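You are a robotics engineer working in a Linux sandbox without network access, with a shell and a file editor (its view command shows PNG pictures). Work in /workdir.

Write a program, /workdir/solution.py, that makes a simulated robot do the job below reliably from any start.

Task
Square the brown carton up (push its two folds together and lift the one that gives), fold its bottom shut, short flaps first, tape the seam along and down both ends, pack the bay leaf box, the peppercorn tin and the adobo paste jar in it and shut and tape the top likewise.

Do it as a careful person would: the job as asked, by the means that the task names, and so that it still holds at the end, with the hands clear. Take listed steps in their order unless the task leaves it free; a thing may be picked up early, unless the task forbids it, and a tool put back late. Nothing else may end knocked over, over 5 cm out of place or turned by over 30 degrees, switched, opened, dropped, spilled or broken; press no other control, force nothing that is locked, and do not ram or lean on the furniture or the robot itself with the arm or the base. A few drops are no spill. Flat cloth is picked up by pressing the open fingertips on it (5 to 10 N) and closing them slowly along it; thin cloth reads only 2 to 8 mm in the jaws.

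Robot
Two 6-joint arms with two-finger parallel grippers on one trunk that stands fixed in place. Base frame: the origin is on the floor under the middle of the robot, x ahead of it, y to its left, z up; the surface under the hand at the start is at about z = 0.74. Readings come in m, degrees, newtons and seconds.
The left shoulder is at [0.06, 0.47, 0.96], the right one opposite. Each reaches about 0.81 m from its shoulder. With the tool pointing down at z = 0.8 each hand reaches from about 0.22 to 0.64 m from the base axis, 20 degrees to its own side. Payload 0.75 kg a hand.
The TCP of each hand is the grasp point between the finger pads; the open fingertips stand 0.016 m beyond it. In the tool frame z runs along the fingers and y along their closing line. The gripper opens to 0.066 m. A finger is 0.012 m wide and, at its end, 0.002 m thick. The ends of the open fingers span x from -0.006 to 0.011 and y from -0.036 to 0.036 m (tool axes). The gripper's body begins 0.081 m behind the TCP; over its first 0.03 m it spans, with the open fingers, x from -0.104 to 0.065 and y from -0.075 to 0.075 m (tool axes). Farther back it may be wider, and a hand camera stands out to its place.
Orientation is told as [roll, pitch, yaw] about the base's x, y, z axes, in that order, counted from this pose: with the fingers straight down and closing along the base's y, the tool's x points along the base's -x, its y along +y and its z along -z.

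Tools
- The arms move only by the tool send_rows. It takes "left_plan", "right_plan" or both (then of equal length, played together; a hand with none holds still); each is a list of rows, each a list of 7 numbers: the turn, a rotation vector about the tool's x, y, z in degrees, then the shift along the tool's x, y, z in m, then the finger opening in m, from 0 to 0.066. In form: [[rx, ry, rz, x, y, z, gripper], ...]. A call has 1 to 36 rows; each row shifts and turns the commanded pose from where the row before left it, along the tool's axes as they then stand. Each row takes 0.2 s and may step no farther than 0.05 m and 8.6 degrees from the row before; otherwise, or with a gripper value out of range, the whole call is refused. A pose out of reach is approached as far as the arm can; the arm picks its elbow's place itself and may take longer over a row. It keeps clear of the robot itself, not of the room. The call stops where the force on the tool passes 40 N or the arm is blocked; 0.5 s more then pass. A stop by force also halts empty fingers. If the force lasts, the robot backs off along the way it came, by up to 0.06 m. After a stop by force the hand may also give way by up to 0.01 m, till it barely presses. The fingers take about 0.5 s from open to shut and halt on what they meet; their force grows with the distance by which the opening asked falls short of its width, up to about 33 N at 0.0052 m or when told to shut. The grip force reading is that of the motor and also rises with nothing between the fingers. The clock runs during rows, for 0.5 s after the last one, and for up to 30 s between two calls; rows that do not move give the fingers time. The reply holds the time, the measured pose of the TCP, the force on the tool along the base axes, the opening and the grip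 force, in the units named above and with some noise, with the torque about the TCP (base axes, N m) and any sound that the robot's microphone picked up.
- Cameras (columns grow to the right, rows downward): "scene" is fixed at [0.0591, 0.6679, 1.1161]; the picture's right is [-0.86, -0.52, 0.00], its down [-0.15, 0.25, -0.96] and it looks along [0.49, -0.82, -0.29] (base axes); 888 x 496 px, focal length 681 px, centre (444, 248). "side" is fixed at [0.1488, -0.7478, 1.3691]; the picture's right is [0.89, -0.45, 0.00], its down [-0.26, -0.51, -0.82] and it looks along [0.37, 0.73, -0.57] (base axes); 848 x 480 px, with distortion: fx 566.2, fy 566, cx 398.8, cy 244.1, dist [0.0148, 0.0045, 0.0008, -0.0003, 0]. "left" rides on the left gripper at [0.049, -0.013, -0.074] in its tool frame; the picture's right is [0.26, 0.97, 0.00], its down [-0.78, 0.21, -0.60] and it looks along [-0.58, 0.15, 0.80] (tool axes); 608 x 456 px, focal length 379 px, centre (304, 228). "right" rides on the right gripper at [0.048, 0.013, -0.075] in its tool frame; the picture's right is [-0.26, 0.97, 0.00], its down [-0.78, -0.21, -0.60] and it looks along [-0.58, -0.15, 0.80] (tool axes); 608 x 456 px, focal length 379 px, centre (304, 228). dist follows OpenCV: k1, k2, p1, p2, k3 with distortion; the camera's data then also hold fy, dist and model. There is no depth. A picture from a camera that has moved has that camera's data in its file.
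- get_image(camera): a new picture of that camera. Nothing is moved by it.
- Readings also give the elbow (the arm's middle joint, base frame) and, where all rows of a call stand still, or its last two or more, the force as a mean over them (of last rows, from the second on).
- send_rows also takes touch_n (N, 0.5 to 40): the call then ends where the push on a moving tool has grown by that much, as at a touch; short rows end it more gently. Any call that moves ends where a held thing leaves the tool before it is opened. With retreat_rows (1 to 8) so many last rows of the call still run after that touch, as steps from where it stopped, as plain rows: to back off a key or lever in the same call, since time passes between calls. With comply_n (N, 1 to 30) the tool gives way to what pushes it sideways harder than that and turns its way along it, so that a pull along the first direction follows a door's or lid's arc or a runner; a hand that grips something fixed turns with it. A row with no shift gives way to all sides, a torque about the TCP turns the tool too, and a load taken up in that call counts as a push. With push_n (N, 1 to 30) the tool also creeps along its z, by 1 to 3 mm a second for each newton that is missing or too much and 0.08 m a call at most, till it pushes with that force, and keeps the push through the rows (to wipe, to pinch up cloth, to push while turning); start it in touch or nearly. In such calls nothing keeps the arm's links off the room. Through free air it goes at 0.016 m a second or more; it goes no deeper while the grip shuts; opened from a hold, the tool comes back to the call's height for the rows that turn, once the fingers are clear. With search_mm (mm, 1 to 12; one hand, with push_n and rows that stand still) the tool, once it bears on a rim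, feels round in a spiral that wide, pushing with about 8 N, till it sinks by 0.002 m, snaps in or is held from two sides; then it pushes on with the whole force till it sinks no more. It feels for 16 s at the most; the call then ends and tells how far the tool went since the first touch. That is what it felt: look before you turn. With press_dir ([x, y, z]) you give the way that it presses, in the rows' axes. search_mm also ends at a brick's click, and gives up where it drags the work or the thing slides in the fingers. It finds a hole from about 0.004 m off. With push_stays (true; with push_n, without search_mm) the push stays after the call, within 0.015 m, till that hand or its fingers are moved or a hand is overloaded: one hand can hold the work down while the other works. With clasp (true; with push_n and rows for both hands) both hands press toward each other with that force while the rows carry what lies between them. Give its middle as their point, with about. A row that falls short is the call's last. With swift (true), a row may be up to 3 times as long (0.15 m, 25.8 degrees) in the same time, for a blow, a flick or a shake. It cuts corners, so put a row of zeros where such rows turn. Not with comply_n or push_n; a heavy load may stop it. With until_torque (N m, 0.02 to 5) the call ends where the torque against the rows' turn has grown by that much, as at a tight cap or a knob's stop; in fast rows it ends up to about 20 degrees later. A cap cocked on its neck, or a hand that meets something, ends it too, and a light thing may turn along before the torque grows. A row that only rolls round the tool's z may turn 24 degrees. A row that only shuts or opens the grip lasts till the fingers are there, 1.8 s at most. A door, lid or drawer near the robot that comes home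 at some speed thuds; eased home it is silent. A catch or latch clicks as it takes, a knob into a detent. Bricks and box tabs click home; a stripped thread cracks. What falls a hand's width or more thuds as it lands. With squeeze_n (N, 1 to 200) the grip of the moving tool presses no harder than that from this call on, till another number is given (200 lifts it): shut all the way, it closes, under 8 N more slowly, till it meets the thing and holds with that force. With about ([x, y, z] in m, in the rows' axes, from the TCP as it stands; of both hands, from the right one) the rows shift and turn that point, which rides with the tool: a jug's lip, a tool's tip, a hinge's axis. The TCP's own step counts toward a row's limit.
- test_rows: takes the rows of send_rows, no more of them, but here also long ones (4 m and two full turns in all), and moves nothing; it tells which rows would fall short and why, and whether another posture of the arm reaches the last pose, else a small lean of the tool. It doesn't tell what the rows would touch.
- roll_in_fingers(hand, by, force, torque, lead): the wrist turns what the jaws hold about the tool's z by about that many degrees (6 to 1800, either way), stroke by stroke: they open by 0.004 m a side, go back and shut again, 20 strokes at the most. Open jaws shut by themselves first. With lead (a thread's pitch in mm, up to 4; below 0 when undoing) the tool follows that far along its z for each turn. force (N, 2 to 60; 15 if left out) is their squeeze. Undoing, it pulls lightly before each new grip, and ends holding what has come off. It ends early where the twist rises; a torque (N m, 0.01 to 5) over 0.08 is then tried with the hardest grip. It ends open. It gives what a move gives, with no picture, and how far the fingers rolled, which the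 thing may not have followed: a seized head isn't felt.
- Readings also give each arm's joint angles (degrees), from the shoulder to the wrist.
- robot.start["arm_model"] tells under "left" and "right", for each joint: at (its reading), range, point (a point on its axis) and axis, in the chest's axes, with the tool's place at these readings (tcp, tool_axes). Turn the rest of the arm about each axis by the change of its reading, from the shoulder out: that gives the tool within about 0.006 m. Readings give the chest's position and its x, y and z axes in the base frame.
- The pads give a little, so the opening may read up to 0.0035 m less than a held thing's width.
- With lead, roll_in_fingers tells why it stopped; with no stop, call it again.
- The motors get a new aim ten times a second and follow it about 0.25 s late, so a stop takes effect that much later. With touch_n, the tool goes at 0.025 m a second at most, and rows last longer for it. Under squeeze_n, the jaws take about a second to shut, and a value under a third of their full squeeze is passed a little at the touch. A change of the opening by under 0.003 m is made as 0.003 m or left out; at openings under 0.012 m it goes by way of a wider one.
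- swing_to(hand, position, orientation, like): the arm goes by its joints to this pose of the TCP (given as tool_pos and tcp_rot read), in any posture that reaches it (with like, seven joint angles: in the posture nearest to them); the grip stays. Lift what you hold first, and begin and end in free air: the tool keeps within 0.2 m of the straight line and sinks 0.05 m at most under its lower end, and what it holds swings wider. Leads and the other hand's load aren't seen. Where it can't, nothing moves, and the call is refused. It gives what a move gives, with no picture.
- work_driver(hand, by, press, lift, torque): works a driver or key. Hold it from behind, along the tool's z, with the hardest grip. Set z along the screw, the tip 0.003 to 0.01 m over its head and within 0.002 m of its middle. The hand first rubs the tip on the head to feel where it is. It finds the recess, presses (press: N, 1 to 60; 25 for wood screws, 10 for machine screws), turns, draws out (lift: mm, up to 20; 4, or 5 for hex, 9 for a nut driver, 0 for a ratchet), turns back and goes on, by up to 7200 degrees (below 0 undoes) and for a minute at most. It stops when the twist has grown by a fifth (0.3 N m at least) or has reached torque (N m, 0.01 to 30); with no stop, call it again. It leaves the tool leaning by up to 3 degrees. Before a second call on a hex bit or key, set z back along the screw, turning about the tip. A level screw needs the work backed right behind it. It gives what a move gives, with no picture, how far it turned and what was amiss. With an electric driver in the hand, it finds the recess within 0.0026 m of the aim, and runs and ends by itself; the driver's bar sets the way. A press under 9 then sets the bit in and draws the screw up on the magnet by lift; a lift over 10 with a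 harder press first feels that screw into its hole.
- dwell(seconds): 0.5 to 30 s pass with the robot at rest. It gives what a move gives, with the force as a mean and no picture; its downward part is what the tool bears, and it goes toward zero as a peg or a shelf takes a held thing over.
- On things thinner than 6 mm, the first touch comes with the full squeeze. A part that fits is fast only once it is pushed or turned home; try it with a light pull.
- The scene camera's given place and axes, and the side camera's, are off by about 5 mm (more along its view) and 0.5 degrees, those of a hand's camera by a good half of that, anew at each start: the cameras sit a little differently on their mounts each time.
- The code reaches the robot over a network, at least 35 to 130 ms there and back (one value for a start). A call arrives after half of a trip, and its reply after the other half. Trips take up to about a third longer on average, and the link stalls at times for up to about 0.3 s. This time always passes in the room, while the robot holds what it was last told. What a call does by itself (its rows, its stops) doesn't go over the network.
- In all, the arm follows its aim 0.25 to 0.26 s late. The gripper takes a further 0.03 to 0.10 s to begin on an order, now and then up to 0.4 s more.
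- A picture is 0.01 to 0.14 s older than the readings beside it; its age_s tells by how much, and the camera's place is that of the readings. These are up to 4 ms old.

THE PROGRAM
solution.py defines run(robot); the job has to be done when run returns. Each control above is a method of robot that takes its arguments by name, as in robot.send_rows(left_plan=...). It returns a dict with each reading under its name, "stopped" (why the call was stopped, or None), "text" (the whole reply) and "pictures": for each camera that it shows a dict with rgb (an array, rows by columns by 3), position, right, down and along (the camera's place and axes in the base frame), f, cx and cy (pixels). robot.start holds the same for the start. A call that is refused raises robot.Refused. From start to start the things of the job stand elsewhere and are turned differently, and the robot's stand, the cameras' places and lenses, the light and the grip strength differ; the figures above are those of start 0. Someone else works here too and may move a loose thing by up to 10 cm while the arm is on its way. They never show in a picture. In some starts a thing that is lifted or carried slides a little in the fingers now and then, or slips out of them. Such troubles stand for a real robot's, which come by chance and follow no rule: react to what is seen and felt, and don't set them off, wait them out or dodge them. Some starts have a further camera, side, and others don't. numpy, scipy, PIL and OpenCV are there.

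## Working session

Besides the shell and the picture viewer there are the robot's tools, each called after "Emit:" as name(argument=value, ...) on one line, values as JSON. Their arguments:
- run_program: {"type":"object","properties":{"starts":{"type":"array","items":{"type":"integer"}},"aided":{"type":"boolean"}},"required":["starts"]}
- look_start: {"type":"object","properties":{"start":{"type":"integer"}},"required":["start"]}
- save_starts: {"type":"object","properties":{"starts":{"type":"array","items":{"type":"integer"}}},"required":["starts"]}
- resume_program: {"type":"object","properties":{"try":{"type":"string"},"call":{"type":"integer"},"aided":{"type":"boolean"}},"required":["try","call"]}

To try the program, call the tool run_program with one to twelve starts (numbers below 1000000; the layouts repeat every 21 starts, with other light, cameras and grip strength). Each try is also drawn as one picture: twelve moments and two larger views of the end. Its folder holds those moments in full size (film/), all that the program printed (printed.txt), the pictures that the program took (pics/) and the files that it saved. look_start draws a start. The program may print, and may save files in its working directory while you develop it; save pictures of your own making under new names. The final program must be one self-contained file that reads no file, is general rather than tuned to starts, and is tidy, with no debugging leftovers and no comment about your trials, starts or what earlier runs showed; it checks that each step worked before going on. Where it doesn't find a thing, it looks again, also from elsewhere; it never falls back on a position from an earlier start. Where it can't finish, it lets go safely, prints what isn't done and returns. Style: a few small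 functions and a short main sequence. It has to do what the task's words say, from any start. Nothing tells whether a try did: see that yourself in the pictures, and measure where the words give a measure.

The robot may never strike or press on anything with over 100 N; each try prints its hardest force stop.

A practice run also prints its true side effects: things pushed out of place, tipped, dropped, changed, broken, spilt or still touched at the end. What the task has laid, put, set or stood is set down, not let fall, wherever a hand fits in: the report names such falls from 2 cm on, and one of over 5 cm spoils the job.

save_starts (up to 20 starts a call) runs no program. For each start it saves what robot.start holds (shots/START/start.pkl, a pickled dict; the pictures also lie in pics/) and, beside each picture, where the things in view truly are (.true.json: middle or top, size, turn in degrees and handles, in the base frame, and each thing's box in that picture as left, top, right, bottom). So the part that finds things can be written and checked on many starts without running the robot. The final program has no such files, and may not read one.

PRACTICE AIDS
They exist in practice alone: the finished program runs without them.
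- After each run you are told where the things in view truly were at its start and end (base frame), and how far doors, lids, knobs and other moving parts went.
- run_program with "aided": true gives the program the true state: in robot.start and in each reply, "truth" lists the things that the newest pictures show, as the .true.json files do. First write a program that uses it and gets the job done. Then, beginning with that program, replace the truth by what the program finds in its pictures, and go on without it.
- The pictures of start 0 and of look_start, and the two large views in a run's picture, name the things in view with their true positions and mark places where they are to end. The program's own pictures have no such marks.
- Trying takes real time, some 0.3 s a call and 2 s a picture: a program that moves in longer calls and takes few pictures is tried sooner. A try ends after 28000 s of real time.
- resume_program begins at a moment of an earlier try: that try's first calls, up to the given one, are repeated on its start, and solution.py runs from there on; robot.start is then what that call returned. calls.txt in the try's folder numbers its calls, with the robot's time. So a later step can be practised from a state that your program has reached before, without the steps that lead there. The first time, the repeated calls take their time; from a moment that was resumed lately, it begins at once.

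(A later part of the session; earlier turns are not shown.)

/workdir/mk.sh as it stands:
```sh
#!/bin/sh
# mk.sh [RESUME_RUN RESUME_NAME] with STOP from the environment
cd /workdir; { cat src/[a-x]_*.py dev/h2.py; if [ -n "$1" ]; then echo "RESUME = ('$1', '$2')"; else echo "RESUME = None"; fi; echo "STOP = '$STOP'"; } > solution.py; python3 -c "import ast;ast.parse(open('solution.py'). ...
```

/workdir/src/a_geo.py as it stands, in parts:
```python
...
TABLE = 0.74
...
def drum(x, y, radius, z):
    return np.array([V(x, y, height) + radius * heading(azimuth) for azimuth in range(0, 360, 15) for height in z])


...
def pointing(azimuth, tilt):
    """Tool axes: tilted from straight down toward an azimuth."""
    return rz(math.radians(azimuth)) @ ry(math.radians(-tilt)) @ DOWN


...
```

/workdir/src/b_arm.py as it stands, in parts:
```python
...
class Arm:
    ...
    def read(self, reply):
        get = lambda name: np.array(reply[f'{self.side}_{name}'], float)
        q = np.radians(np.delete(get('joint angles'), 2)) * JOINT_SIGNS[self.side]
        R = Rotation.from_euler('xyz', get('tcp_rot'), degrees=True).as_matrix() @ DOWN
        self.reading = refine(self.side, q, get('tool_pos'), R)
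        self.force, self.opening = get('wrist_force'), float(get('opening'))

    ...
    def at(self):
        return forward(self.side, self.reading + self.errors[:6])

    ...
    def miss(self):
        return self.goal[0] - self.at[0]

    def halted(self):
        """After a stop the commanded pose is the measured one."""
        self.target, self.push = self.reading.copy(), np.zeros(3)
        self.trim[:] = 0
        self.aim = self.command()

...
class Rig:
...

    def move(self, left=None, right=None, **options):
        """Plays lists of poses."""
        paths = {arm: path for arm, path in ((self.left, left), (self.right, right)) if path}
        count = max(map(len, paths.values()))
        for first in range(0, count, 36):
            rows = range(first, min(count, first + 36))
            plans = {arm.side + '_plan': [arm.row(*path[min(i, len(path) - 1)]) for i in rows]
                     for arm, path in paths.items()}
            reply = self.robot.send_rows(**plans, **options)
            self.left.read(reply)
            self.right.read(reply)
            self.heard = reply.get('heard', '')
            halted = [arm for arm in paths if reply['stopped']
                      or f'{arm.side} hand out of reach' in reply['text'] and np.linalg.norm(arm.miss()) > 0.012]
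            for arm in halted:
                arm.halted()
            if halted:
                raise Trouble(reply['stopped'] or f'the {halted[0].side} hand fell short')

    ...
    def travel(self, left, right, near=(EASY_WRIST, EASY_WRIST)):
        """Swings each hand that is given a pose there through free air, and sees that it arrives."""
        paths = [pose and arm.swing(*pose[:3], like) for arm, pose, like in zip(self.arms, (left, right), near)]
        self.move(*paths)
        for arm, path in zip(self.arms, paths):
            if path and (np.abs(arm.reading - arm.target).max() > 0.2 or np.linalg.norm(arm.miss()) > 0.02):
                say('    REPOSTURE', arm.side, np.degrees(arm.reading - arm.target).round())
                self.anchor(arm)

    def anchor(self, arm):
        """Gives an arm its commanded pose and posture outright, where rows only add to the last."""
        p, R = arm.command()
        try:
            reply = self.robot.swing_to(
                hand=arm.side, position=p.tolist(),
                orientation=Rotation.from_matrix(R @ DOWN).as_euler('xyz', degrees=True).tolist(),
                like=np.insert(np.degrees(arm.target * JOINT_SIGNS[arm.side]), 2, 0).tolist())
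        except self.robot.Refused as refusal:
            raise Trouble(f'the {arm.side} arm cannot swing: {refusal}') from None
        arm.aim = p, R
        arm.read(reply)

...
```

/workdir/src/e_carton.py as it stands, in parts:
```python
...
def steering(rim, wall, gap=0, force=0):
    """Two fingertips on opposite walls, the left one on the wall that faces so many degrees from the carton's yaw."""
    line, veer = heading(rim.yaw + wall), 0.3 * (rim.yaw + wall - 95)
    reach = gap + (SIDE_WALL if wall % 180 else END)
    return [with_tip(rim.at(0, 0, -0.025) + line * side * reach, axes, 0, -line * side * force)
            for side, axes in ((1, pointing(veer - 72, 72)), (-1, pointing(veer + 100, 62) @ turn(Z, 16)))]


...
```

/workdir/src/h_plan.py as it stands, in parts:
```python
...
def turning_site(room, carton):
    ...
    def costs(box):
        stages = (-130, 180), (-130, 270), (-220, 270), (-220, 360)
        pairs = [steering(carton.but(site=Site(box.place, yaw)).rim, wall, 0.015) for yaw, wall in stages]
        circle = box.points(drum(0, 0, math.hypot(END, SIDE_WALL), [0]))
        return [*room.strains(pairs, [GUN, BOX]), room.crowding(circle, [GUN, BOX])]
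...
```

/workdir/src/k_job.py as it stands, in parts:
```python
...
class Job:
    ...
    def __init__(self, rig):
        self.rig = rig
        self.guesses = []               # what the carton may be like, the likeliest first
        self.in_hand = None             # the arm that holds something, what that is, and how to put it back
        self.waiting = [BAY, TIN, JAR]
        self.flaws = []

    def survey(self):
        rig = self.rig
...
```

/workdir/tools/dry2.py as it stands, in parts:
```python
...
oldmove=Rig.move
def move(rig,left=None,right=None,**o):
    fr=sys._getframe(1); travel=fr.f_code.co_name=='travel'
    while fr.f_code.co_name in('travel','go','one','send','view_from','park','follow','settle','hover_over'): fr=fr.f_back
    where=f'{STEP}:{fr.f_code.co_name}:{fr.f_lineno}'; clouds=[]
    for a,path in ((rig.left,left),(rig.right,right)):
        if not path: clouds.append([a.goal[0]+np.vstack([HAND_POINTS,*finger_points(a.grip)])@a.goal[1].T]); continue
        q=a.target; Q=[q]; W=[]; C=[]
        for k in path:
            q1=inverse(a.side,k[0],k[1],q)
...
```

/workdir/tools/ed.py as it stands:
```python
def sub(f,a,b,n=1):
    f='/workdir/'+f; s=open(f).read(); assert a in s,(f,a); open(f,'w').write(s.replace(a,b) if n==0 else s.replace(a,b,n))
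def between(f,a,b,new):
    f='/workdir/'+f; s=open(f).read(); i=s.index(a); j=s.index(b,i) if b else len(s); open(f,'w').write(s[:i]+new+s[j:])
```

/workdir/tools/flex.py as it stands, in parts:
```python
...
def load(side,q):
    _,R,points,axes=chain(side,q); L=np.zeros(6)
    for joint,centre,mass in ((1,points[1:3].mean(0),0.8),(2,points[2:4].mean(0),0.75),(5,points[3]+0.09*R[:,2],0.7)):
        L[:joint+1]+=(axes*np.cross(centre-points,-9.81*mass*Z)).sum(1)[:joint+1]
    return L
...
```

```bash
cd /workdir && cat > /tmp/e.py <<'EOF'
exec(open('/workdir/tools/ed.py').read())
sub('src/e_carton.py', "rim.at(0, 0, -0.025) + line", "rim.at(0, 0, -0.02) + line")
sub('src/e_carton.py', "pointing(veer - 72, 72)", "pointing(veer - 76, 62)")
EOF
python3 /tmp/e.py; ./dry s > /tmp/s.txt; grep -E "_spin  |^#" /tmp/s.txt | awk '/^#/{print line, $2; line=""; next} {sub(/ +site/,""); sub(/present.*/,""); if ($0!=prev) line=line $0 "|"; prev=$0}' | cut -c1-200; grep -oE "[a-z_0-9]+:[a-z_]+:[0-9]+ [^;]*" /tmp/s.txt | sort | uniq -c | sort -rn | head -30
```

```text
b_spin [ 0.369 -0.131] -98 cost 1.4 {} | 0
 2
 4
 6
b_spin [ 0.346 -0.165] -97 cost 1.9 {2: 0.7} | 8
b_spin [ 0.369 -0.131] -98 cost 1.4 {} | 10
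b_spin [ 0.35 -0.15] -92 cost 1.5 {} | 12
b_spin [ 0.342 -0.191] -102 cost 3.2 {2: 1.8} | 14
b_spin [ 0.361 -0.135] -98 cost 1.4 {} | 16
b_spin [ 0.369 -0.131] -98 cost 1.4 {} | 18
 20
b_spin [ 0.361 -0.135] -98 cost 1.4 {} | 1
b_spin [ 0.369 -0.131] -98 cost 1.4 {} | 3
 5
b_spin [ 0.361 -0.139] -98 cost 1.4 {} | 7
b_spin [ 0.331 -0.188] -92 cost 3.4 {1: 0.8, 2: 0.7} | 9
b_spin [ 0.369 -0.131] -98 cost 1.4 {} | 11
b_spin [ 0.354 -0.146] -98 cost 1.5 {} | 13
b_spin [ 0.346 -0.165] -102 cost 1.9 {2: 0.7} | 15
b_spin [ 0.342 -0.184] -94 cost 2.7 {2: 1.3} | 17
b_spin [ 0.369 -0.131] -98 cost 1.4 {} | 19
     11 b_spin:steer:201 left [ 0.3057 -0.0656  0.9063] span 0.415 q [ -67.   27.  104.  163.   14. -165.]
      2 b_spin:steer:201 left [ 0.3018 -0.0657  0.9063] span 0.413 q [ -67.   27.  105.  166.   14. -169.]
      2 b_spin:steer:201 left [ 0.2946 -0.0895  0.9063] span 0.432 q [ -69.   30.  100.  167.   12. -169.]
      2 b_spin:steer:201 l j5 12
      2 b_spin:steer:195 l jump 29 j5 6
      2 b_spin:steer:195 l jump 25 j5 7
      2 b_spin:steer:195 l jump 17 j5 10
      2 b_spin:steer:195 l j5 11
      1 square:swivel:36 r platform 10
      1 square:swivel:35 r platform 9
      1 square:swivel:33 r platform 9
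      1 square:square:122 l tray 5 bay leaf box -0
      1 square:square:122 l peppercorn tin 6
      1 square:square:114 l peppercorn tin 5
      1 square:square:114 l bay leaf box -8
      1 b_spin:steer:205 r span 0.186
      1 b_spin:steer:204 r span 0.190
      1 b_spin:steer:204 r span 0.179
      1 b_spin:steer:201 left [ 0.3018 -0.0696  0.9063] span 0.417 q [ -67.   28.  104.  165.   14. -167.]
      1 b_spin:steer:201 left [ 0.2981 -0.0739  0.9063] span 0.419 q [ -68.   28.  103.  168.   13. -170.]
      1 b_spin:steer:201 left [ 0.2951 -0.1131  0.9063] span 0.454 q [ -69.   33.   94.  165.    9. -167.]
      1 b_spin:steer:201 left [ 0.2951 -0.1053  0.9063] span 0.447 q [ -69.   32.   96.  169.   10. -170.]
      1 b_spin:steer:201 left [ 0.2945 -0.0775  0.9063] span 0.421 q [ -68.   28.  103.  165.   13. -167.]
      1 b_spin:steer:201 left [ 0.2837 -0.1092  0.9063] span 0.446 q [ -70.   32.   96.  161.   10. -163.]
      1 b_spin:steer:201 l j5 9
      1 b_spin:steer:201 l j5 10
      1 b_spin:steer:198 l j5 12
      1 b_spin:steer:197 l j5 12
      1 b_spin:steer:195 l jump 24 j5 7
      1 b_spin:steer:195 l jump 21 j5 8
```

```bash
cd /workdir && cat > /tmp/e.py <<'EOF'
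exec(open('/workdir/tools/ed.py').read())
sub('src/e_carton.py', "    reach = gap + (SIDE_WALL if wall % 180 else END)\n", "    reach, tilt = gap + (SIDE_WALL if wall % 180 else END), np.interp(rim.place[2] - TABLE, (0.105, 0.177), (63, 74))\n")
sub('src/e_carton.py', "pointing(veer - 76, 62)", "pointing(veer - 74, tilt)")
EOF
python3 /tmp/e.py; ./dry s > /tmp/s.txt; grep -E "_spin  |^#" /tmp/s.txt | awk '/^#/{print line, $2; line=""; next} {sub(/ +site/,""); sub(/present.*/,""); if ($0!=prev) line=line $0 "|"; prev=$0}' | cut -c1-200; grep -oE "[a-z_0-9]+:[a-z_]+:[0-9]+ [^;]*" /tmp/s.txt | sort | uniq -c | sort -rn | head -24 | cut -c1-110
```

```text
b_spin [ 0.41 -0.18] -98 cost 0.0 {} |t_spin [ 0.414 -0.18 ] -98 cost 0.0 {} | 0
b_spin [ 0.41 -0.18] -98 cost 0.0 {} |t_spin [ 0.414 -0.18 ] -98 cost 0.0 {} | 2
b_spin [ 0.41 -0.18] -98 cost 0.0 {} |t_spin [ 0.414 -0.18 ] -98 cost 0.0 {} | 4
b_spin [ 0.41 -0.18] -98 cost 0.0 {} |t_spin [ 0.414 -0.18 ] -98 cost 0.0 {} | 6
b_spin [ 0.41 -0.18] -98 cost 0.0 {} |t_spin [ 0.414 -0.18 ] -98 cost 0.0 {} | 8
b_spin [ 0.41 -0.18] -98 cost 0.0 {} |t_spin [ 0.414 -0.18 ] -98 cost 0.0 {} | 10
b_spin [ 0.41 -0.18] -98 cost 0.0 {} |t_spin [ 0.414 -0.18 ] -98 cost 0.0 {} | 12
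b_spin [ 0.41 -0.18] -101 cost 0.0 {} |t_spin [ 0.414 -0.18 ] -98 cost 0.0 {} | 14
b_spin [ 0.365 -0.18 ] -97 cost 0.6 {} |t_spin [ 0.387 -0.18 ] -97 cost 15.9 {6: 6.1, 8: 9.7} | 16
b_spin [ 0.41 -0.18] -98 cost 0.0 {} |t_spin [ 0.414 -0.18 ] -98 cost 0.0 {} | 18
b_spin [ 0.41 -0.18] -98 cost 0.0 {} |t_spin [ 0.414 -0.18 ] -98 cost 0.0 {} | 20
b_spin [ 0.41 -0.18] -98 cost 0.0 {} |t_spin [ 0.414 -0.18 ] -98 cost 0.0 {} | 1
b_spin [ 0.41 -0.18] -98 cost 0.0 {} |t_spin [ 0.414 -0.18 ] -98 cost 0.0 {} | 3
b_spin [ 0.41 -0.18] -98 cost 0.0 {} |t_spin [ 0.414 -0.18 ] -98 cost 0.0 {} | 5
b_spin [ 0.41 -0.18] -98 cost 0.0 {} |t_spin [ 0.414 -0.18 ] -98 cost 0.0 {} | 7
b_spin [ 0.395 -0.225] -98 cost 0.6 {} |t_spin [ 0.395 -0.214] -82 cost 3.4 {6: 1.5, 8: 0.8} | 9
b_spin [ 0.41 -0.18] -98 cost 0.0 {} |t_spin [ 0.414 -0.18 ] -98 cost 0.0 {} | 11
b_spin [ 0.41 -0.18] -98 cost 0.0 {} |t_spin [ 0.414 -0.18 ] -98 cost 0.0 {} | 13
b_spin [ 0.41  -0.195] -94 cost 0.1 {} |t_spin [ 0.41  -0.195] -94 cost 0.3 {} | 15
b_spin [ 0.402 -0.18 ] -98 cost 0.0 {} |t_spin [ 0.406 -0.18 ] -97 cost 0.5 {} | 17
b_spin [ 0.41 -0.18] -98 cost 0.0 {} |t_spin [ 0.414 -0.18 ] -98 cost 0.0 {} | 19
      2 t_spin:steer:195 l jump 25 j5 4
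      2 t_spin:steer:195 l jump 20 j5 6
      2 t_spin:steer:195 l j5 9
      2 t_spin:steer:195 l j5 8
      2 b_spin:steer:195 l j5 12
      1 t_tape1:fold_long_flaps:127 l platform 8
      1 t_tape1:fold_long_flaps:127 l platform 7
      1 t_tape1:fold_long_flaps:127 l platform 12
      1 t_tape1:fold_long_flaps:119 l platform 8
      1 t_tape1:fold_long_flaps:119 l platform 7
      1 t_tape1:fold_long_flaps:119 l platform 12
      1 t_spin:steer:201 left [ 0.339  -0.1415  0.834 ] span 0.496 q [ -67.   48.   81.  162.   13. -164.]
      1 t_spin:steer:197 l platform 9
      1 t_spin:steer:195 l platform 5
      1 t_spin:steer:195 l jump 20 j5 7
      1 t_spin:steer:195 l jump 18 j5 7
      1 t_spin:steer:195 l jump 16 j5 9
      1 t_spin:steer:195 l j5 10
      1 stand:tumble:178 l bay leaf box 5
      1 square:swivel:36 r platform 10
      1 square:swivel:35 r platform 9
      1 square:swivel:33 r platform 9
      1 square:square:122 l tray 5 bay leaf box -0
      1 square:square:122 l peppercorn tin 6
```

```bash
cd /workdir && cat > /tmp/e.py <<'EOF'
exec(open('/workdir/tools/ed.py').read())
sub('src/e_carton.py', "    reach, tilt = gap + (SIDE_WALL if wall % 180 else END), np.interp(rim.place[2] - TABLE, (0.105, 0.177), (63, 74))\n", "    reach = gap + (SIDE_WALL if wall % 180 else END)\n")
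sub('src/e_carton.py', "pointing(veer - 74, tilt)", "pointing(veer - 75, 72)")
sub('src/e_carton.py', "rim.at(0, 0, -0.02) + line", "rim.at(0, 0, -0.018) + line")
sub('src/h_plan.py', "drum(0, 0, math.hypot(END, SIDE_WALL), [0])", "drum(0, 0, math.hypot(END, SIDE_WALL) - 0.01, [0])")
EOF
python3 /tmp/e.py; (python3 tools/dry2.py "[16,0]" s > /tmp/a.txt & python3 tools/dry2.py "[9,17]" s; wait; cat /tmp/a.txt) | grep -E "t_spin|^#" | cut -c1-420; python3 - <<'EOF'
import json,glob
for s in (16,9,17):
    T={}
    for f in glob.glob(f'/workdir/shots/{s}/**/*.true.json',recursive=True):
        j=json.load(open(f)); j=j if isinstance(j,list) else j.get('things',j)
        for t in j: T[t['name']]=t
    t=T.get('leaflet'); print(s, t and (t['centre'],t['size'],t['yaw']))
EOF
```

```text
t_spin     site [ 0.41  -0.203] -78 cost 6.6 {4: 0.9, 6: 3.3, 8: 1.9} present 29.2
t_spin     site [ 0.41  -0.203] -78 cost 6.6 {4: 0.9, 6: 3.3, 8: 1.9} present 6.6
# 9 t 1135 calls 519 b_spin:steer:195 l j5 11; 
     ado 3.8 l az-37 t40 a0 l0 v0 [0.33 0.06]l az-5 t40 a0 l0 v0; t_tape1:fold_long_flaps:119 l platform 12; t_tape1:fold_long_flaps:127 l platform 12; t_spin:steer:195 l platform 9; t_spin:steer:197 l platform 10
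t_spin     site [ 0.421 -0.18 ] -97 cost 1.7 {6: 1.0, 8: 0.6} present 3.8
# 17 t 1040 calls 482 square:square:114 l bay leaf box -8; square:square:122 l tray 5 bay leaf box -0; b_spin:steer:195 l j5 8; b_spin:steer:195 l j5 12; stand:tumble:178 l bay leaf box 5; 
t_spin     site [ 0.384 -0.18 ] -97 cost 14.9 {2: 3.3, 6: 9.4, 8: 2.0} present 50.8
t_spin     site [ 0.384 -0.18 ] -97 cost 14.9 {2: 3.3, 6: 9.4, 8: 2.0} present 14.9
# 16 t 1116 calls 514 
     ado 3.1 l az-47 t5 a0 l0 v0 [0.31 0.03]l az15 t5 a0 l0 v0; t_tape1:fold_long_flaps:119 l platform 7; t_tape1:fold_long_flaps:127 l platform 7; t_spin:steer:195 l platform 9; t_spin:steer:197 l platform 10; t_spin:steer:195 l platform 2; t_spin:steer:197 l platform 2; t_spin:steer:198 l platform 2; t_spin:steer:201 l platform 2
t_spin     site [ 0.425 -0.18 ] -98 cost 0.3 {} present 0.8
# 0 t 1058 calls 495 b_spin:steer:195 l j5 8; b_spin:steer:195 l j5 12; 
16 None
9 None
17 ([0.652, -0.249, 0.873], [0.42, 0.193, 0.265], -88.0)
```

```bash
cd /workdir && cat > /tmp/e.py <<'EOF'
exec(open('/workdir/tools/ed.py').read())
sub('src/e_carton.py', "pointing(veer - 75, 72)", "pointing(veer - 75, 74)")
sub('src/b_arm.py', '''    def move(self, left=None, right=None, **options):
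        """Plays lists of poses."""''', '''    def move(self, left=None, right=None, shortfall=0.012, **options):
        """Plays lists of poses; a hand that is stopped, or falls short by more than is allowed, is trouble."""''')
sub('src/b_arm.py', "np.linalg.norm(arm.miss()) > 0.012]", "np.linalg.norm(arm.miss()) > shortfall]")
sub('src/b_arm.py', "        self.move(*paths)\n        for arm, path in zip", "        self.move(*paths, shortfall=np.inf)\n        for arm, path in zip")
sub('src/b_arm.py', """        except self.robot.Refused as refusal:
""", """        except self.robot.Refused as refusal:
            arm.halted()
""")
sub('tools/dry2.py', "def move(rig,left=None,right=None,**o):", "def move(rig,left=None,right=None,shortfall=0,**o):")
sub('src/k_job.py', "        self.flaws = []\n", "        self.flaws = []\n        self.pivot = HOME.place          # where the carton is turned round\n")
EOF
python3 /tmp/e.py; python3 tools/dry2.py "[7]" | cut -c1-300; ./mk.sh; tail -3 solution.py
```

```text
# 7 t 1152 calls 516 square:swivel:33 r platform 9; square:swivel:35 r platform 9; square:swivel:36 r platform 10; b_spin:steer:195 l j5 11
    finally: pickle.dump(SPY.log, open('log.pkl', 'wb'))
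RESUME = None
STOP = ''
```

Emit:
run_program(starts=[378,381,383,385,386,387,390,392,393,394,395,397], aided=true)

```text
start 378: the program ran to its end; ended at 2045 s after 1254 calls; force stops 0; side effects: none; picture: runs/072_start378/film.png
truly, at the start (base frame, m): brown carton middle [0.483, -0.139, 0.742], turned -95.0 degrees; bay leaf box middle [0.592, 0.153, 0.762], turned -111.0 degrees; brown carton inside top [0.438, -0.135, 0.818], turned -95.0 degrees; peppercorn tin middle [0.519, 0.186, 0.764], turned -115.0 degrees; adobo paste jar middle [0.446, 0.219, 0.764], turned -115.0 degrees; brown carton front bottom flap middle [0.394, -0.131, 0.742], turned to 0.0 degrees (shut 90.0, open 0.0); brown carton back bottom flap middle [0.382, -0.281, 0.751], turned to 0.0 degrees (shut 90.0, open 0.0); brown carton left bottom flap middle [0.401, -0.097, 0.748], turned to 0.0 degrees (shut 90.0, open 0.0); brown carton back wall middle [0.47, -0.288, 0.751], turned to 178.0 degrees (shut 90.0, open 0.0); brown carton left wall middle [0.486, -0.104, 0.748], turned to 2.0 degrees (shut 90.0, open 0.0); brown carton left top flap middle [0.571, -0.111, 0.748], turned to 0.0 degrees (shut 90.0, open 0.0); brown carton front top flap middle [0.571, -0.147, 0.742], turned to 0.0 degrees (shut 90.0, open 0.0); brown carton back top flap middle [0.559, -0.296, 0.751], turned to 0.0 degrees (shut 90.0, open 0.0); pink tray middle [0.519, 0.186, 0.747], turned -115.0 degrees
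truly, at the end (base frame, m): brown carton middle [0.521, -0.172, 0.792], turned -93.0 degrees; bay leaf box middle [0.414, -0.216, 0.765], turned 178.0 degrees; brown carton inside top [0.445, -0.168, 0.748], turned -93.0 degrees; peppercorn tin middle [0.398, -0.126, 0.768], turned 25.0 degrees; adobo paste jar middle [0.487, -0.125, 0.768], turned -151.0 degrees; red tape gun middle [0.519, -0.537, 0.769], turned 25.0 degrees; brown carton left top flap middle [0.448, -0.095, 0.839], turned to 90.0 degrees (shut 90.0, open 0.0); brown carton back top flap middle [0.406, -0.168, 0.843], turned to 90.3 degrees (shut 90.0, open 0.0); brown carton right top flap middle [0.441, -0.243, 0.839], turned to 90.0 degrees (shut 90.0, open 0.0); brown carton left wall middle [0.449, -0.057, 0.792], turned to 89.5 degrees (shut 90.0, open 0.0); brown carton front top flap middle [0.483, -0.17, 0.843], turned to 90.3 degrees (shut 90.0, open 0.0); brown carton right wall middle [0.44, -0.281, 0.792], turned to 89.5 degrees (shut 90.0, open 0.0); brown carton back wall middle [0.368, -0.166, 0.792], turned to 90.5 degrees (shut 90.0, open 0.0); brown carton left bottom flap middle [0.448, -0.095, 0.745], turned to 89.7 degrees (shut 90.0, open 0.0); brown carton back bottom flap middle [0.406, -0.168, 0.742], turned to 90.0 degrees (shut 90.0, open 0.0); brown carton front bottom flap middle [0.483, -0.17, 0.742], turned to 90.0 degrees (shut 90.0, open 0.0)
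truly, parts that move: brown carton front bottom flap turns from 90 (shut) to 0 (open) degrees: 0 at the start, 0 to 90.3 on the way, 90 at the end; brown carton back bottom flap turns from 90 (shut) to 0 (open) degrees: 0 at the start, 0 to 90.3 on the way, 90 at the end; brown carton left bottom flap turns from 90 (shut) to 0 (open) degrees: 0 at the start, 0 to 118.8 on the way, 89.7 at the end; brown carton back wall turns from 90 (shut) to 0 (open) degrees: 178 at the start, 45 to 178 on the way, 90.5 at the end; brown carton left wall turns from 90 (shut) to 0 (open) degrees: 2 at the start, 2 to 135 on the way, 89.5 at the end; brown carton left top flap turns from 90 (shut) to 0 (open) degrees: 0 at the start, 0 to 118 on the way, 90 at the end; brown carton front top flap turns from 90 (shut) to 0 (open) degrees: 0 at the start, -2.3 to 90.3 on the way, 90.3 at the end; brown carton back top flap turns from 90 (shut) to 0 (open) degrees: 0 at the start, -1.2 to 90.3 on the way, 90.3 at the end

start 381: the program ran to its end; ended at 1804 s after 1035 calls; force stops 0; side effects: none; picture: runs/072_start381/film.png
truly, at the start (base frame, m): brown carton middle [0.424, -0.28, 0.742], turned -86.0 degrees; bay leaf box middle [0.567, 0.053, 0.762], turned -121.0 degrees; brown carton inside top [0.38, -0.282, 0.818], turned -86.0 degrees; peppercorn tin middle [0.501, 0.098, 0.764], turned -125.0 degrees; adobo paste jar middle [0.435, 0.144, 0.764], turned -125.0 degrees; brown carton back wall middle [0.433, -0.429, 0.751], turned to 178.0 degrees (shut 90.0, open 0.0); brown carton back bottom flap middle [0.345, -0.435, 0.751], turned to 0.0 degrees (shut 90.0, open 0.0); brown carton right wall middle [0.436, -0.465, 0.744], turned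 to 2.0 degrees (shut 90.0, open 0.0); brown carton back top flap middle [0.522, -0.424, 0.751], turned to 0.0 degrees (shut 90.0, open 0.0); brown carton left wall middle [0.422, -0.245, 0.748], turned to 2.0 degrees (shut 90.0, open 0.0); brown carton right bottom flap middle [0.351, -0.47, 0.744], turned to -0.0 degrees (shut 90.0, open 0.0); brown carton front bottom flap middle [0.336, -0.285, 0.742], turned to 0.0 degrees (shut 90.0, open 0.0); brown carton left bottom flap middle [0.337, -0.25, 0.748], turned to 0.0 degrees (shut 90.0, open 0.0); brown carton right top flap middle [0.52, -0.459, 0.744], turned to -0.0 degrees (shut 90.0, open 0.0); brown carton front top flap middle [0.513, -0.274, 0.742], turned to 0.0 degrees (shut 90.0, open 0.0); brown carton left top flap middle [0.507, -0.239, 0.748], turned to 0.0 degrees (shut 90.0, open 0.0)
truly, at the end (base frame, m): brown carton middle [0.517, -0.177, 0.792], turned -95.0 degrees; bay leaf box middle [0.407, -0.219, 0.765], turned -4.0 degrees; brown carton inside top [0.44, -0.171, 0.748], turned -95.0 degrees; peppercorn tin middle [0.394, -0.138, 0.767], turned 42.0 degrees; adobo paste jar middle [0.487, -0.137, 0.768], turned -135.0 degrees; brown carton left top flap middle [0.447, -0.098, 0.839], turned to 90.0 degrees (shut 90.0, open 0.0); red tape gun middle [0.422, -0.65, 0.769], turned -10.0 degrees; brown carton back top flap middle [0.402, -0.169, 0.843], turned to 90.3 degrees (shut 90.0, open 0.0); brown carton left wall middle [0.449, -0.06, 0.792], turned to 89.4 degrees (shut 90.0, open 0.0); brown carton front top flap middle [0.479, -0.174, 0.843], turned to 90.3 degrees (shut 90.0, open 0.0); brown carton back wall middle [0.364, -0.166, 0.792], turned to 90.6 degrees (shut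 90.0, open 0.0); brown carton right top flap middle [0.434, -0.245, 0.839], turned to 90.0 degrees (shut 90.0, open 0.0); brown carton left bottom flap middle [0.447, -0.098, 0.745], turned to 89.7 degrees (shut 90.0, open 0.0); pink tray middle [0.511, 0.097, 0.747], turned -123.0 degrees; brown carton back bottom flap middle [0.402, -0.169, 0.742], turned to 90.0 degrees (shut 90.0, open 0.0); brown carton right wall middle [0.431, -0.283, 0.792], turned to 89.4 degrees (shut 90.0, open 0.0)
truly, parts that move: brown carton back wall turns from 90 (shut) to 0 (open) degrees: 178 at the start, 45 to 178 on the way, 90.6 at the end; brown carton back bottom flap turns from 90 (shut) to 0 (open) degrees: 0 at the start, 0 to 90.3 on the way, 90 at the end; brown carton right wall turns from 90 (shut) to 0 (open) degrees: 2 at the start, 2 to 135 on the way, 89.4 at the end; brown carton back top flap turns from 90 (shut) to 0 (open) degrees: 0 at the start, -1 to 90.3 on the way, 90.3 at the end; brown carton left wall turns from 90 (shut) to 0 (open) degrees: 2 at the start, 2 to 135 on the way, 89.4 at the end; brown carton right bottom flap turns from 90 (shut) to 0 (open) degrees: -0 at the start, -0 to 116.4 on the way, 89.7 at the end; brown carton front bottom flap turns from 90 (shut) to 0 (open) degrees: 0 at the start, 0 to 90.7 on the way, 90 at the end; brown carton left bottom flap turns from 90 (shut) to 0 (open) degrees: 0 at the start, 0 to 121.5 on the way, 89.7 at the end

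start 383: the program ran to its end; ended at 1483 s after 823 calls; force stops 0; side effects: none; picture: runs/072_start383/film.png
truly, at the start (base frame, m): brown carton middle [0.338, -0.145, 0.742], turned -60.0 degrees; bay leaf box middle [0.334, 0.192, 0.762], turned 59.0 degrees; brown carton inside top [0.3, -0.167, 0.818], turned -60.0 degrees; peppercorn tin middle [0.399, 0.146, 0.764], turned 55.0 degrees; adobo paste jar middle [0.465, 0.1, 0.764], turned 55.0 degrees; brown carton left wall middle [0.321, -0.115, 0.748], turned to 2.0 degrees (shut 90.0, open 0.0); brown carton left bottom flap middle [0.247, -0.157, 0.748], turned to 0.0 degrees (shut 90.0, open 0.0); brown carton front bottom flap middle [0.261, -0.189, 0.742], turned to 0.0 degrees (shut 90.0, open 0.0); brown carton left top flap middle [0.395, -0.073, 0.748], turned to 0.0 degrees (shut 90.0, open 0.0); brown carton front top flap middle [0.416, -0.101, 0.742], turned to 0.0 degrees (shut 90.0, open 0.0); pink tray middle [0.399, 0.146, 0.747], turned 55.0 degrees; brown carton back wall middle [0.412, -0.276, 0.751], turned to 178.0 degrees (shut 90.0, open 0.0); brown carton back bottom flap middle [0.335, -0.319, 0.751], turned to 0.0 degrees (shut 90.0, open 0.0); brown carton back top flap middle [0.49, -0.232, 0.751], turned to 0.0 degrees (shut 90.0, open 0.0); brown carton right wall middle [0.43, -0.306, 0.744], turned to 2.0 degrees (shut 90.0, open 0.0); brown carton right bottom flap middle [0.356, -0.348, 0.744], turned to -0.0 degrees (shut 90.0, open 0.0)
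truly, at the end (base frame, m): brown carton middle [0.49, -0.107, 0.792], turned -32.0 degrees; bay leaf box middle [0.468, -0.219, 0.765], turned -122.0 degrees; brown carton inside top [0.449, -0.172, 0.748], turned -32.0 degrees; peppercorn tin middle [0.389, -0.192, 0.768], turned -67.0 degrees; adobo paste jar middle [0.43, -0.12, 0.768], turned 116.0 degrees; brown carton left top flap middle [0.388, -0.133, 0.839], turned to 89.9 degrees (shut 90.0, open 0.0); brown carton back top flap middle [0.429, -0.206, 0.843], turned to 90.2 degrees (shut 90.0, open 0.0); brown carton front top flap middle [0.47, -0.14, 0.843], turned to 90.2 degrees (shut 90.0, open 0.0); brown carton right top flap middle [0.512, -0.212, 0.839], turned to 89.9 degrees (shut 90.0, open 0.0); brown carton left wall middle [0.355, -0.113, 0.792], turned to 89.5 degrees (shut 90.0, open 0.0); brown carton back wall middle [0.409, -0.238, 0.792], turned to 90.5 degrees (shut 90.0, open 0.0); brown carton right wall middle [0.544, -0.233, 0.792], turned to 89.5 degrees (shut 90.0, open 0.0); brown carton left bottom flap middle [0.388, -0.133, 0.745], turned to 89.7 degrees (shut 90.0, open 0.0); brown carton back bottom flap middle [0.429, -0.206, 0.742], turned to 90.0 degrees (shut 90.0, open 0.0); pink tray middle [0.399, 0.146, 0.747], turned 55.0 degrees; brown carton front bottom flap middle [0.47, -0.14, 0.742], turned to 90.0 degrees (shut 90.0, open 0.0)
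truly, parts that move: brown carton left wall turns from 90 (shut) to 0 (open) degrees: 2 at the start, 2 to 135 on the way, 89.5 at the end; brown carton left bottom flap turns from 90 (shut) to 0 (open) degrees: 0 at the start, 0 to 120.2 on the way, 89.7 at the end; brown carton front bottom flap turns from 90 (shut) to 0 (open) degrees: 0 at the start, 0 to 90.6 on the way, 90 at the end; brown carton left top flap turns from 90 (shut) to 0 (open) degrees: 0 at the start, 0 to 116.6 on the way, 89.9 at the end; brown carton front top flap turns from 90 (shut) to 0 (open) degrees: 0 at the start, -2.9 to 90.3 on the way, 90.2 at the end; brown carton back wall turns from 90 (shut) to 0 (open) degrees: 178 at the start, 45 to 178 on the way, 90.5 at the end; brown carton back bottom flap turns from 90 (shut) to 0 (open) degrees: 0 at the start, 0 to 90.3 on the way, 90 at the end; brown carton back top flap turns from 90 (shut) to 0 (open) degrees: 0 at the start, -0.3 to 90.3 on the way, 90.2 at the end

start 385: the program ran to its end; ended at 1197 s after 724 calls; force stops 1, the hardest at 40 N; side effects: parcel bay on the floor; parcel bay was dropped, not set down; bay leaf box was let fall 72 cm into its place; picture: runs/072_start385/film.png
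truly, at the start (base frame, m): brown carton middle [0.499, -0.201, 0.742], turned -119.0 degrees; bay leaf box middle [0.582, 0.125, 0.762], turned -79.0 degrees; brown carton inside top [0.46, -0.179, 0.818], turned -119.0 degrees; peppercorn tin middle [0.502, 0.114, 0.764], turned -83.0 degrees; adobo paste jar middle [0.423, 0.104, 0.764], turned -83.0 degrees; brown carton front bottom flap middle [0.422, -0.157, 0.742], turned to 0.0 degrees (shut 90.0, open 0.0); brown carton left bottom flap middle [0.442, -0.129, 0.748], turned to 0.0 degrees (shut 90.0, open 0.0); brown carton back bottom flap middle [0.348, -0.288, 0.751], turned to 0.0 degrees (shut 90.0, open 0.0); brown carton left wall middle [0.516, -0.17, 0.748], turned to 2.0 degrees (shut 90.0, open 0.0); brown carton right bottom flap middle [0.334, -0.32, 0.744], turned to -0.0 degrees (shut 90.0, open 0.0); brown carton back wall middle [0.425, -0.331, 0.751], turned to 178.0 degrees (shut 90.0, open 0.0); brown carton left top flap middle [0.59, -0.212, 0.748], turned to 0.0 degrees (shut 90.0, open 0.0); brown carton front top flap middle [0.576, -0.245, 0.742], turned to 0.0 degrees (shut 90.0, open 0.0); brown carton back top flap middle [0.502, -0.375, 0.751], turned to 0.0 degrees (shut 90.0, open 0.0); pink tray middle [0.502, 0.114, 0.747], turned -83.0 degrees; leaflet middle [0.756, -0.272, 0.873], turned -97.0 degrees
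truly, at the end (base frame, m): 
truly, parts that move: brown carton front bottom flap turns from 90 (shut) to 0 (open) degrees: 0 at the start, 0 to 90.6 on the way, 90.2 at the end; brown carton left bottom flap turns from 90 (shut) to 0 (open) degrees: 0 at the start, 0 to 118.1 on the way, 89.9 at the end; brown carton back bottom flap turns from 90 (shut) to 0 (open) degrees: 0 at the start, 0 to 90.3 on the way, 90.2 at the end; brown carton left wall turns from 90 (shut) to 0 (open) degrees: 2 at the start, 2 to 135 on the way, 89.4 at the end; brown carton right bottom flap turns from 90 (shut) to 0 (open) degrees: -0 at the start, -0 to 115.2 on the way, 89.9 at the end; brown carton back wall turns from 90 (shut) to 0 (open) degrees: 178 at the start, 45 to 178 on the way, 90.6 at the end; brown carton left top flap turns from 90 (shut) to 0 (open) degrees: 0 at the start, 0 to 0 on the way, 0 at the end; brown carton front top flap turns from 90 (shut) to 0 (open) degrees: 0 at the start, -1.7 to 1.8 on the way, 0.6 at the end

start 386: the program ran to its end; ended at 1674 s after 965 calls; force stops 0; side effects: none; picture: runs/072_start386/film.png
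truly, at the start (base frame, m): brown carton middle [0.445, -0.145, 0.742], turned -90.0 degrees; bay leaf box middle [0.37, 0.211, 0.762], turned 16.0 degrees; brown carton inside top [0.4, -0.145, 0.818], turned -90.0 degrees; peppercorn tin middle [0.387, 0.133, 0.764], turned 12.0 degrees; adobo paste jar middle [0.403, 0.055, 0.764], turned 12.0 degrees; brown carton back bottom flap middle [0.356, -0.295, 0.751], turned to 0.0 degrees (shut 90.0, open 0.0); brown carton front bottom flap middle [0.356, -0.145, 0.742], turned to 0.0 degrees (shut 90.0, open 0.0); brown carton back wall middle [0.445, -0.295, 0.751], turned to 178.0 degrees (shut 90.0, open 0.0); brown carton left bottom flap middle [0.36, -0.11, 0.748], turned to 0.0 degrees (shut 90.0, open 0.0); brown carton right bottom flap middle [0.36, -0.33, 0.744], turned to -0.0 degrees (shut 90.0, open 0.0); brown carton left wall middle [0.445, -0.11, 0.748], turned to 2.0 degrees (shut 90.0, open 0.0); brown carton right wall middle [0.445, -0.33, 0.744], turned to 2.0 degrees (shut 90.0, open 0.0); pink tray middle [0.387, 0.133, 0.747], turned 12.0 degrees; brown carton back top flap middle [0.534, -0.295, 0.751], turned to 0.0 degrees (shut 90.0, open 0.0); brown carton front top flap middle [0.534, -0.145, 0.742], turned to 0.0 degrees (shut 90.0, open 0.0); brown carton left top flap middle [0.53, -0.11, 0.748], turned to 0.0 degrees (shut 90.0, open 0.0)
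truly, at the end (base frame, m): brown carton middle [0.488, -0.109, 0.792], turned -30.0 degrees; bay leaf box middle [0.479, -0.226, 0.765], turned -120.0 degrees; brown carton inside top [0.45, -0.176, 0.748], turned -30.0 degrees; peppercorn tin middle [0.401, -0.197, 0.767], turned -156.0 degrees; adobo paste jar middle [0.441, -0.125, 0.767], turned 15.0 degrees; brown carton back top flap middle [0.431, -0.21, 0.843], turned to 90.2 degrees (shut 90.0, open 0.0); brown carton left top flap middle [0.387, -0.139, 0.839], turned to 89.9 degrees (shut 90.0, open 0.0); brown carton right top flap middle [0.514, -0.213, 0.839], turned to 89.9 degrees (shut 90.0, open 0.0); brown carton front top flap middle [0.469, -0.142, 0.843], turned to 90.2 degrees (shut 90.0, open 0.0); brown carton back wall middle [0.412, -0.243, 0.792], turned to 90.6 degrees (shut 90.0, open 0.0); brown carton left wall middle [0.354, -0.12, 0.792], turned to 89.4 degrees (shut 90.0, open 0.0); brown carton right wall middle [0.547, -0.232, 0.792], turned to 89.4 degrees (shut 90.0, open 0.0); brown carton back bottom flap middle [0.431, -0.21, 0.742], turned to 90.0 degrees (shut 90.0, open 0.0); brown carton left bottom flap middle [0.387, -0.139, 0.745], turned to 89.7 degrees (shut 90.0, open 0.0); pink tray middle [0.387, 0.133, 0.747], turned 12.0 degrees; brown carton front bottom flap middle [0.469, -0.142, 0.742], turned to 90.0 degrees (shut 90.0, open 0.0)
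truly, parts that move: brown carton back bottom flap turns from 90 (shut) to 0 (open) degrees: 0 at the start, 0 to 90.3 on the way, 90 at the end; brown carton front bottom flap turns from 90 (shut) to 0 (open) degrees: 0 at the start, 0 to 90.3 on the way, 90 at the end; brown carton back wall turns from 90 (shut) to 0 (open) degrees: 178 at the start, 45 to 178 on the way, 90.6 at the end; brown carton left bottom flap turns from 90 (shut) to 0 (open) degrees: 0 at the start, 0 to 123 on the way, 89.7 at the end; brown carton right bottom flap turns from 90 (shut) to 0 (open) degrees: -0 at the start, -0 to 115.5 on the way, 89.7 at the end; brown carton left wall turns from 90 (shut) to 0 (open) degrees: 2 at the start, 2 to 135 on the way, 89.4 at the end; brown carton right wall turns from 90 (shut) to 0 (open) degrees: 2 at the start, 2 to 135 on the way, 89.4 at the end; brown carton back top flap turns from 90 (shut) to 0 (open) degrees: 0 at the start, -5.3 to 90.3 on the way, 90.2 at the end

start 387: the program ran to its end; ended at 2001 s after 1153 calls; force stops 0; side effects: none; picture: runs/072_start387/film.png
truly, at the start (base frame, m): brown carton middle [0.45, -0.248, 0.742], turned -82.0 degrees; bay leaf box middle [0.448, 0.02, 0.762], turned 112.0 degrees; brown carton inside top [0.406, -0.254, 0.818], turned -82.0 degrees; peppercorn tin middle [0.524, 0.044, 0.764], turned 108.0 degrees; adobo paste jar middle [0.6, 0.068, 0.764], turned 108.0 degrees; pink tray middle [0.524, 0.044, 0.747], turned 108.0 degrees; brown carton left bottom flap middle [0.362, -0.224, 0.748], turned to 0.0 degrees (shut 90.0, open 0.0); brown carton front bottom flap middle [0.362, -0.259, 0.742], turned to 0.0 degrees (shut 90.0, open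 0.0); brown carton left wall middle [0.446, -0.213, 0.748], turned to 2.0 degrees (shut 90.0, open 0.0); brown carton left top flap middle [0.53, -0.202, 0.748], turned to 0.0 degrees (shut 90.0, open 0.0); brown carton back bottom flap middle [0.382, -0.408, 0.751], turned to 0.0 degrees (shut 90.0, open 0.0); brown carton front top flap middle [0.538, -0.236, 0.742], turned to 0.0 degrees (shut 90.0, open 0.0); brown carton back wall middle [0.47, -0.396, 0.751], turned to 178.0 degrees (shut 90.0, open 0.0); brown carton right bottom flap middle [0.39, -0.442, 0.744], turned to -0.0 degrees (shut 90.0, open 0.0); brown carton right wall middle [0.475, -0.431, 0.744], turned to 2.0 degrees (shut 90.0, open 0.0); brown carton back top flap middle [0.558, -0.385, 0.751], turned to 0.0 degrees (shut 90.0, open 0.0)
truly, at the end (base frame, m): brown carton middle [0.493, -0.211, 0.792], turned -95.0 degrees; bay leaf box middle [0.383, -0.248, 0.765], turned -5.0 degrees; brown carton inside top [0.416, -0.204, 0.748], turned -95.0 degrees; peppercorn tin middle [0.372, -0.16, 0.768], turned -105.0 degrees; adobo paste jar middle [0.465, -0.165, 0.768], turned 73.0 degrees; red tape gun middle [0.46, -0.592, 0.769], turned 6.0 degrees; brown carton left top flap middle [0.423, -0.131, 0.839], turned to 90.0 degrees (shut 90.0, open 0.0); brown carton back top flap middle [0.378, -0.201, 0.843], turned to 90.3 degrees (shut 90.0, open 0.0); brown carton right top flap middle [0.409, -0.278, 0.839], turned to 90.0 degrees (shut 90.0, open 0.0); brown carton left wall middle [0.427, -0.093, 0.792], turned to 89.7 degrees (shut 90.0, open 0.0); brown carton right wall middle [0.406, -0.316, 0.792], turned to 89.7 degrees (shut 90.0, open 0.0); brown carton front top flap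 middle [0.455, -0.208, 0.843], turned to 90.3 degrees (shut 90.0, open 0.0); brown carton back wall middle [0.34, -0.198, 0.792], turned to 90.3 degrees (shut 90.0, open 0.0); brown carton left bottom flap middle [0.423, -0.131, 0.745], turned to 89.7 degrees (shut 90.0, open 0.0); brown carton back bottom flap middle [0.378, -0.201, 0.742], turned to 90.0 degrees (shut 90.0, open 0.0); leaflet middle [0.755, -0.367, 0.873], turned -94.0 degrees
truly, parts that move: brown carton left bottom flap turns from 90 (shut) to 0 (open) degrees: 0 at the start, 0 to 122.1 on the way, 89.7 at the end; brown carton front bottom flap turns from 90 (shut) to 0 (open) degrees: 0 at the start, 0 to 90.3 on the way, 90 at the end; brown carton left wall turns from 90 (shut) to 0 (open) degrees: 2 at the start, 2 to 135 on the way, 89.7 at the end; brown carton left top flap turns from 90 (shut) to 0 (open) degrees: 0 at the start, 0 to 115.4 on the way, 90 at the end; brown carton back bottom flap turns from 90 (shut) to 0 (open) degrees: 0 at the start, 0 to 90.3 on the way, 90 at the end; brown carton front top flap turns from 90 (shut) to 0 (open) degrees: 0 at the start, -2.7 to 90.3 on the way, 90.3 at the end; brown carton back wall turns from 90 (shut) to 0 (open) degrees: 178 at the start, 45 to 178 on the way, 90.3 at the end; brown carton right bottom flap turns from 90 (shut) to 0 (open) degrees: -0 at the start, -0 to 114.5 on the way, 89.7 at the end

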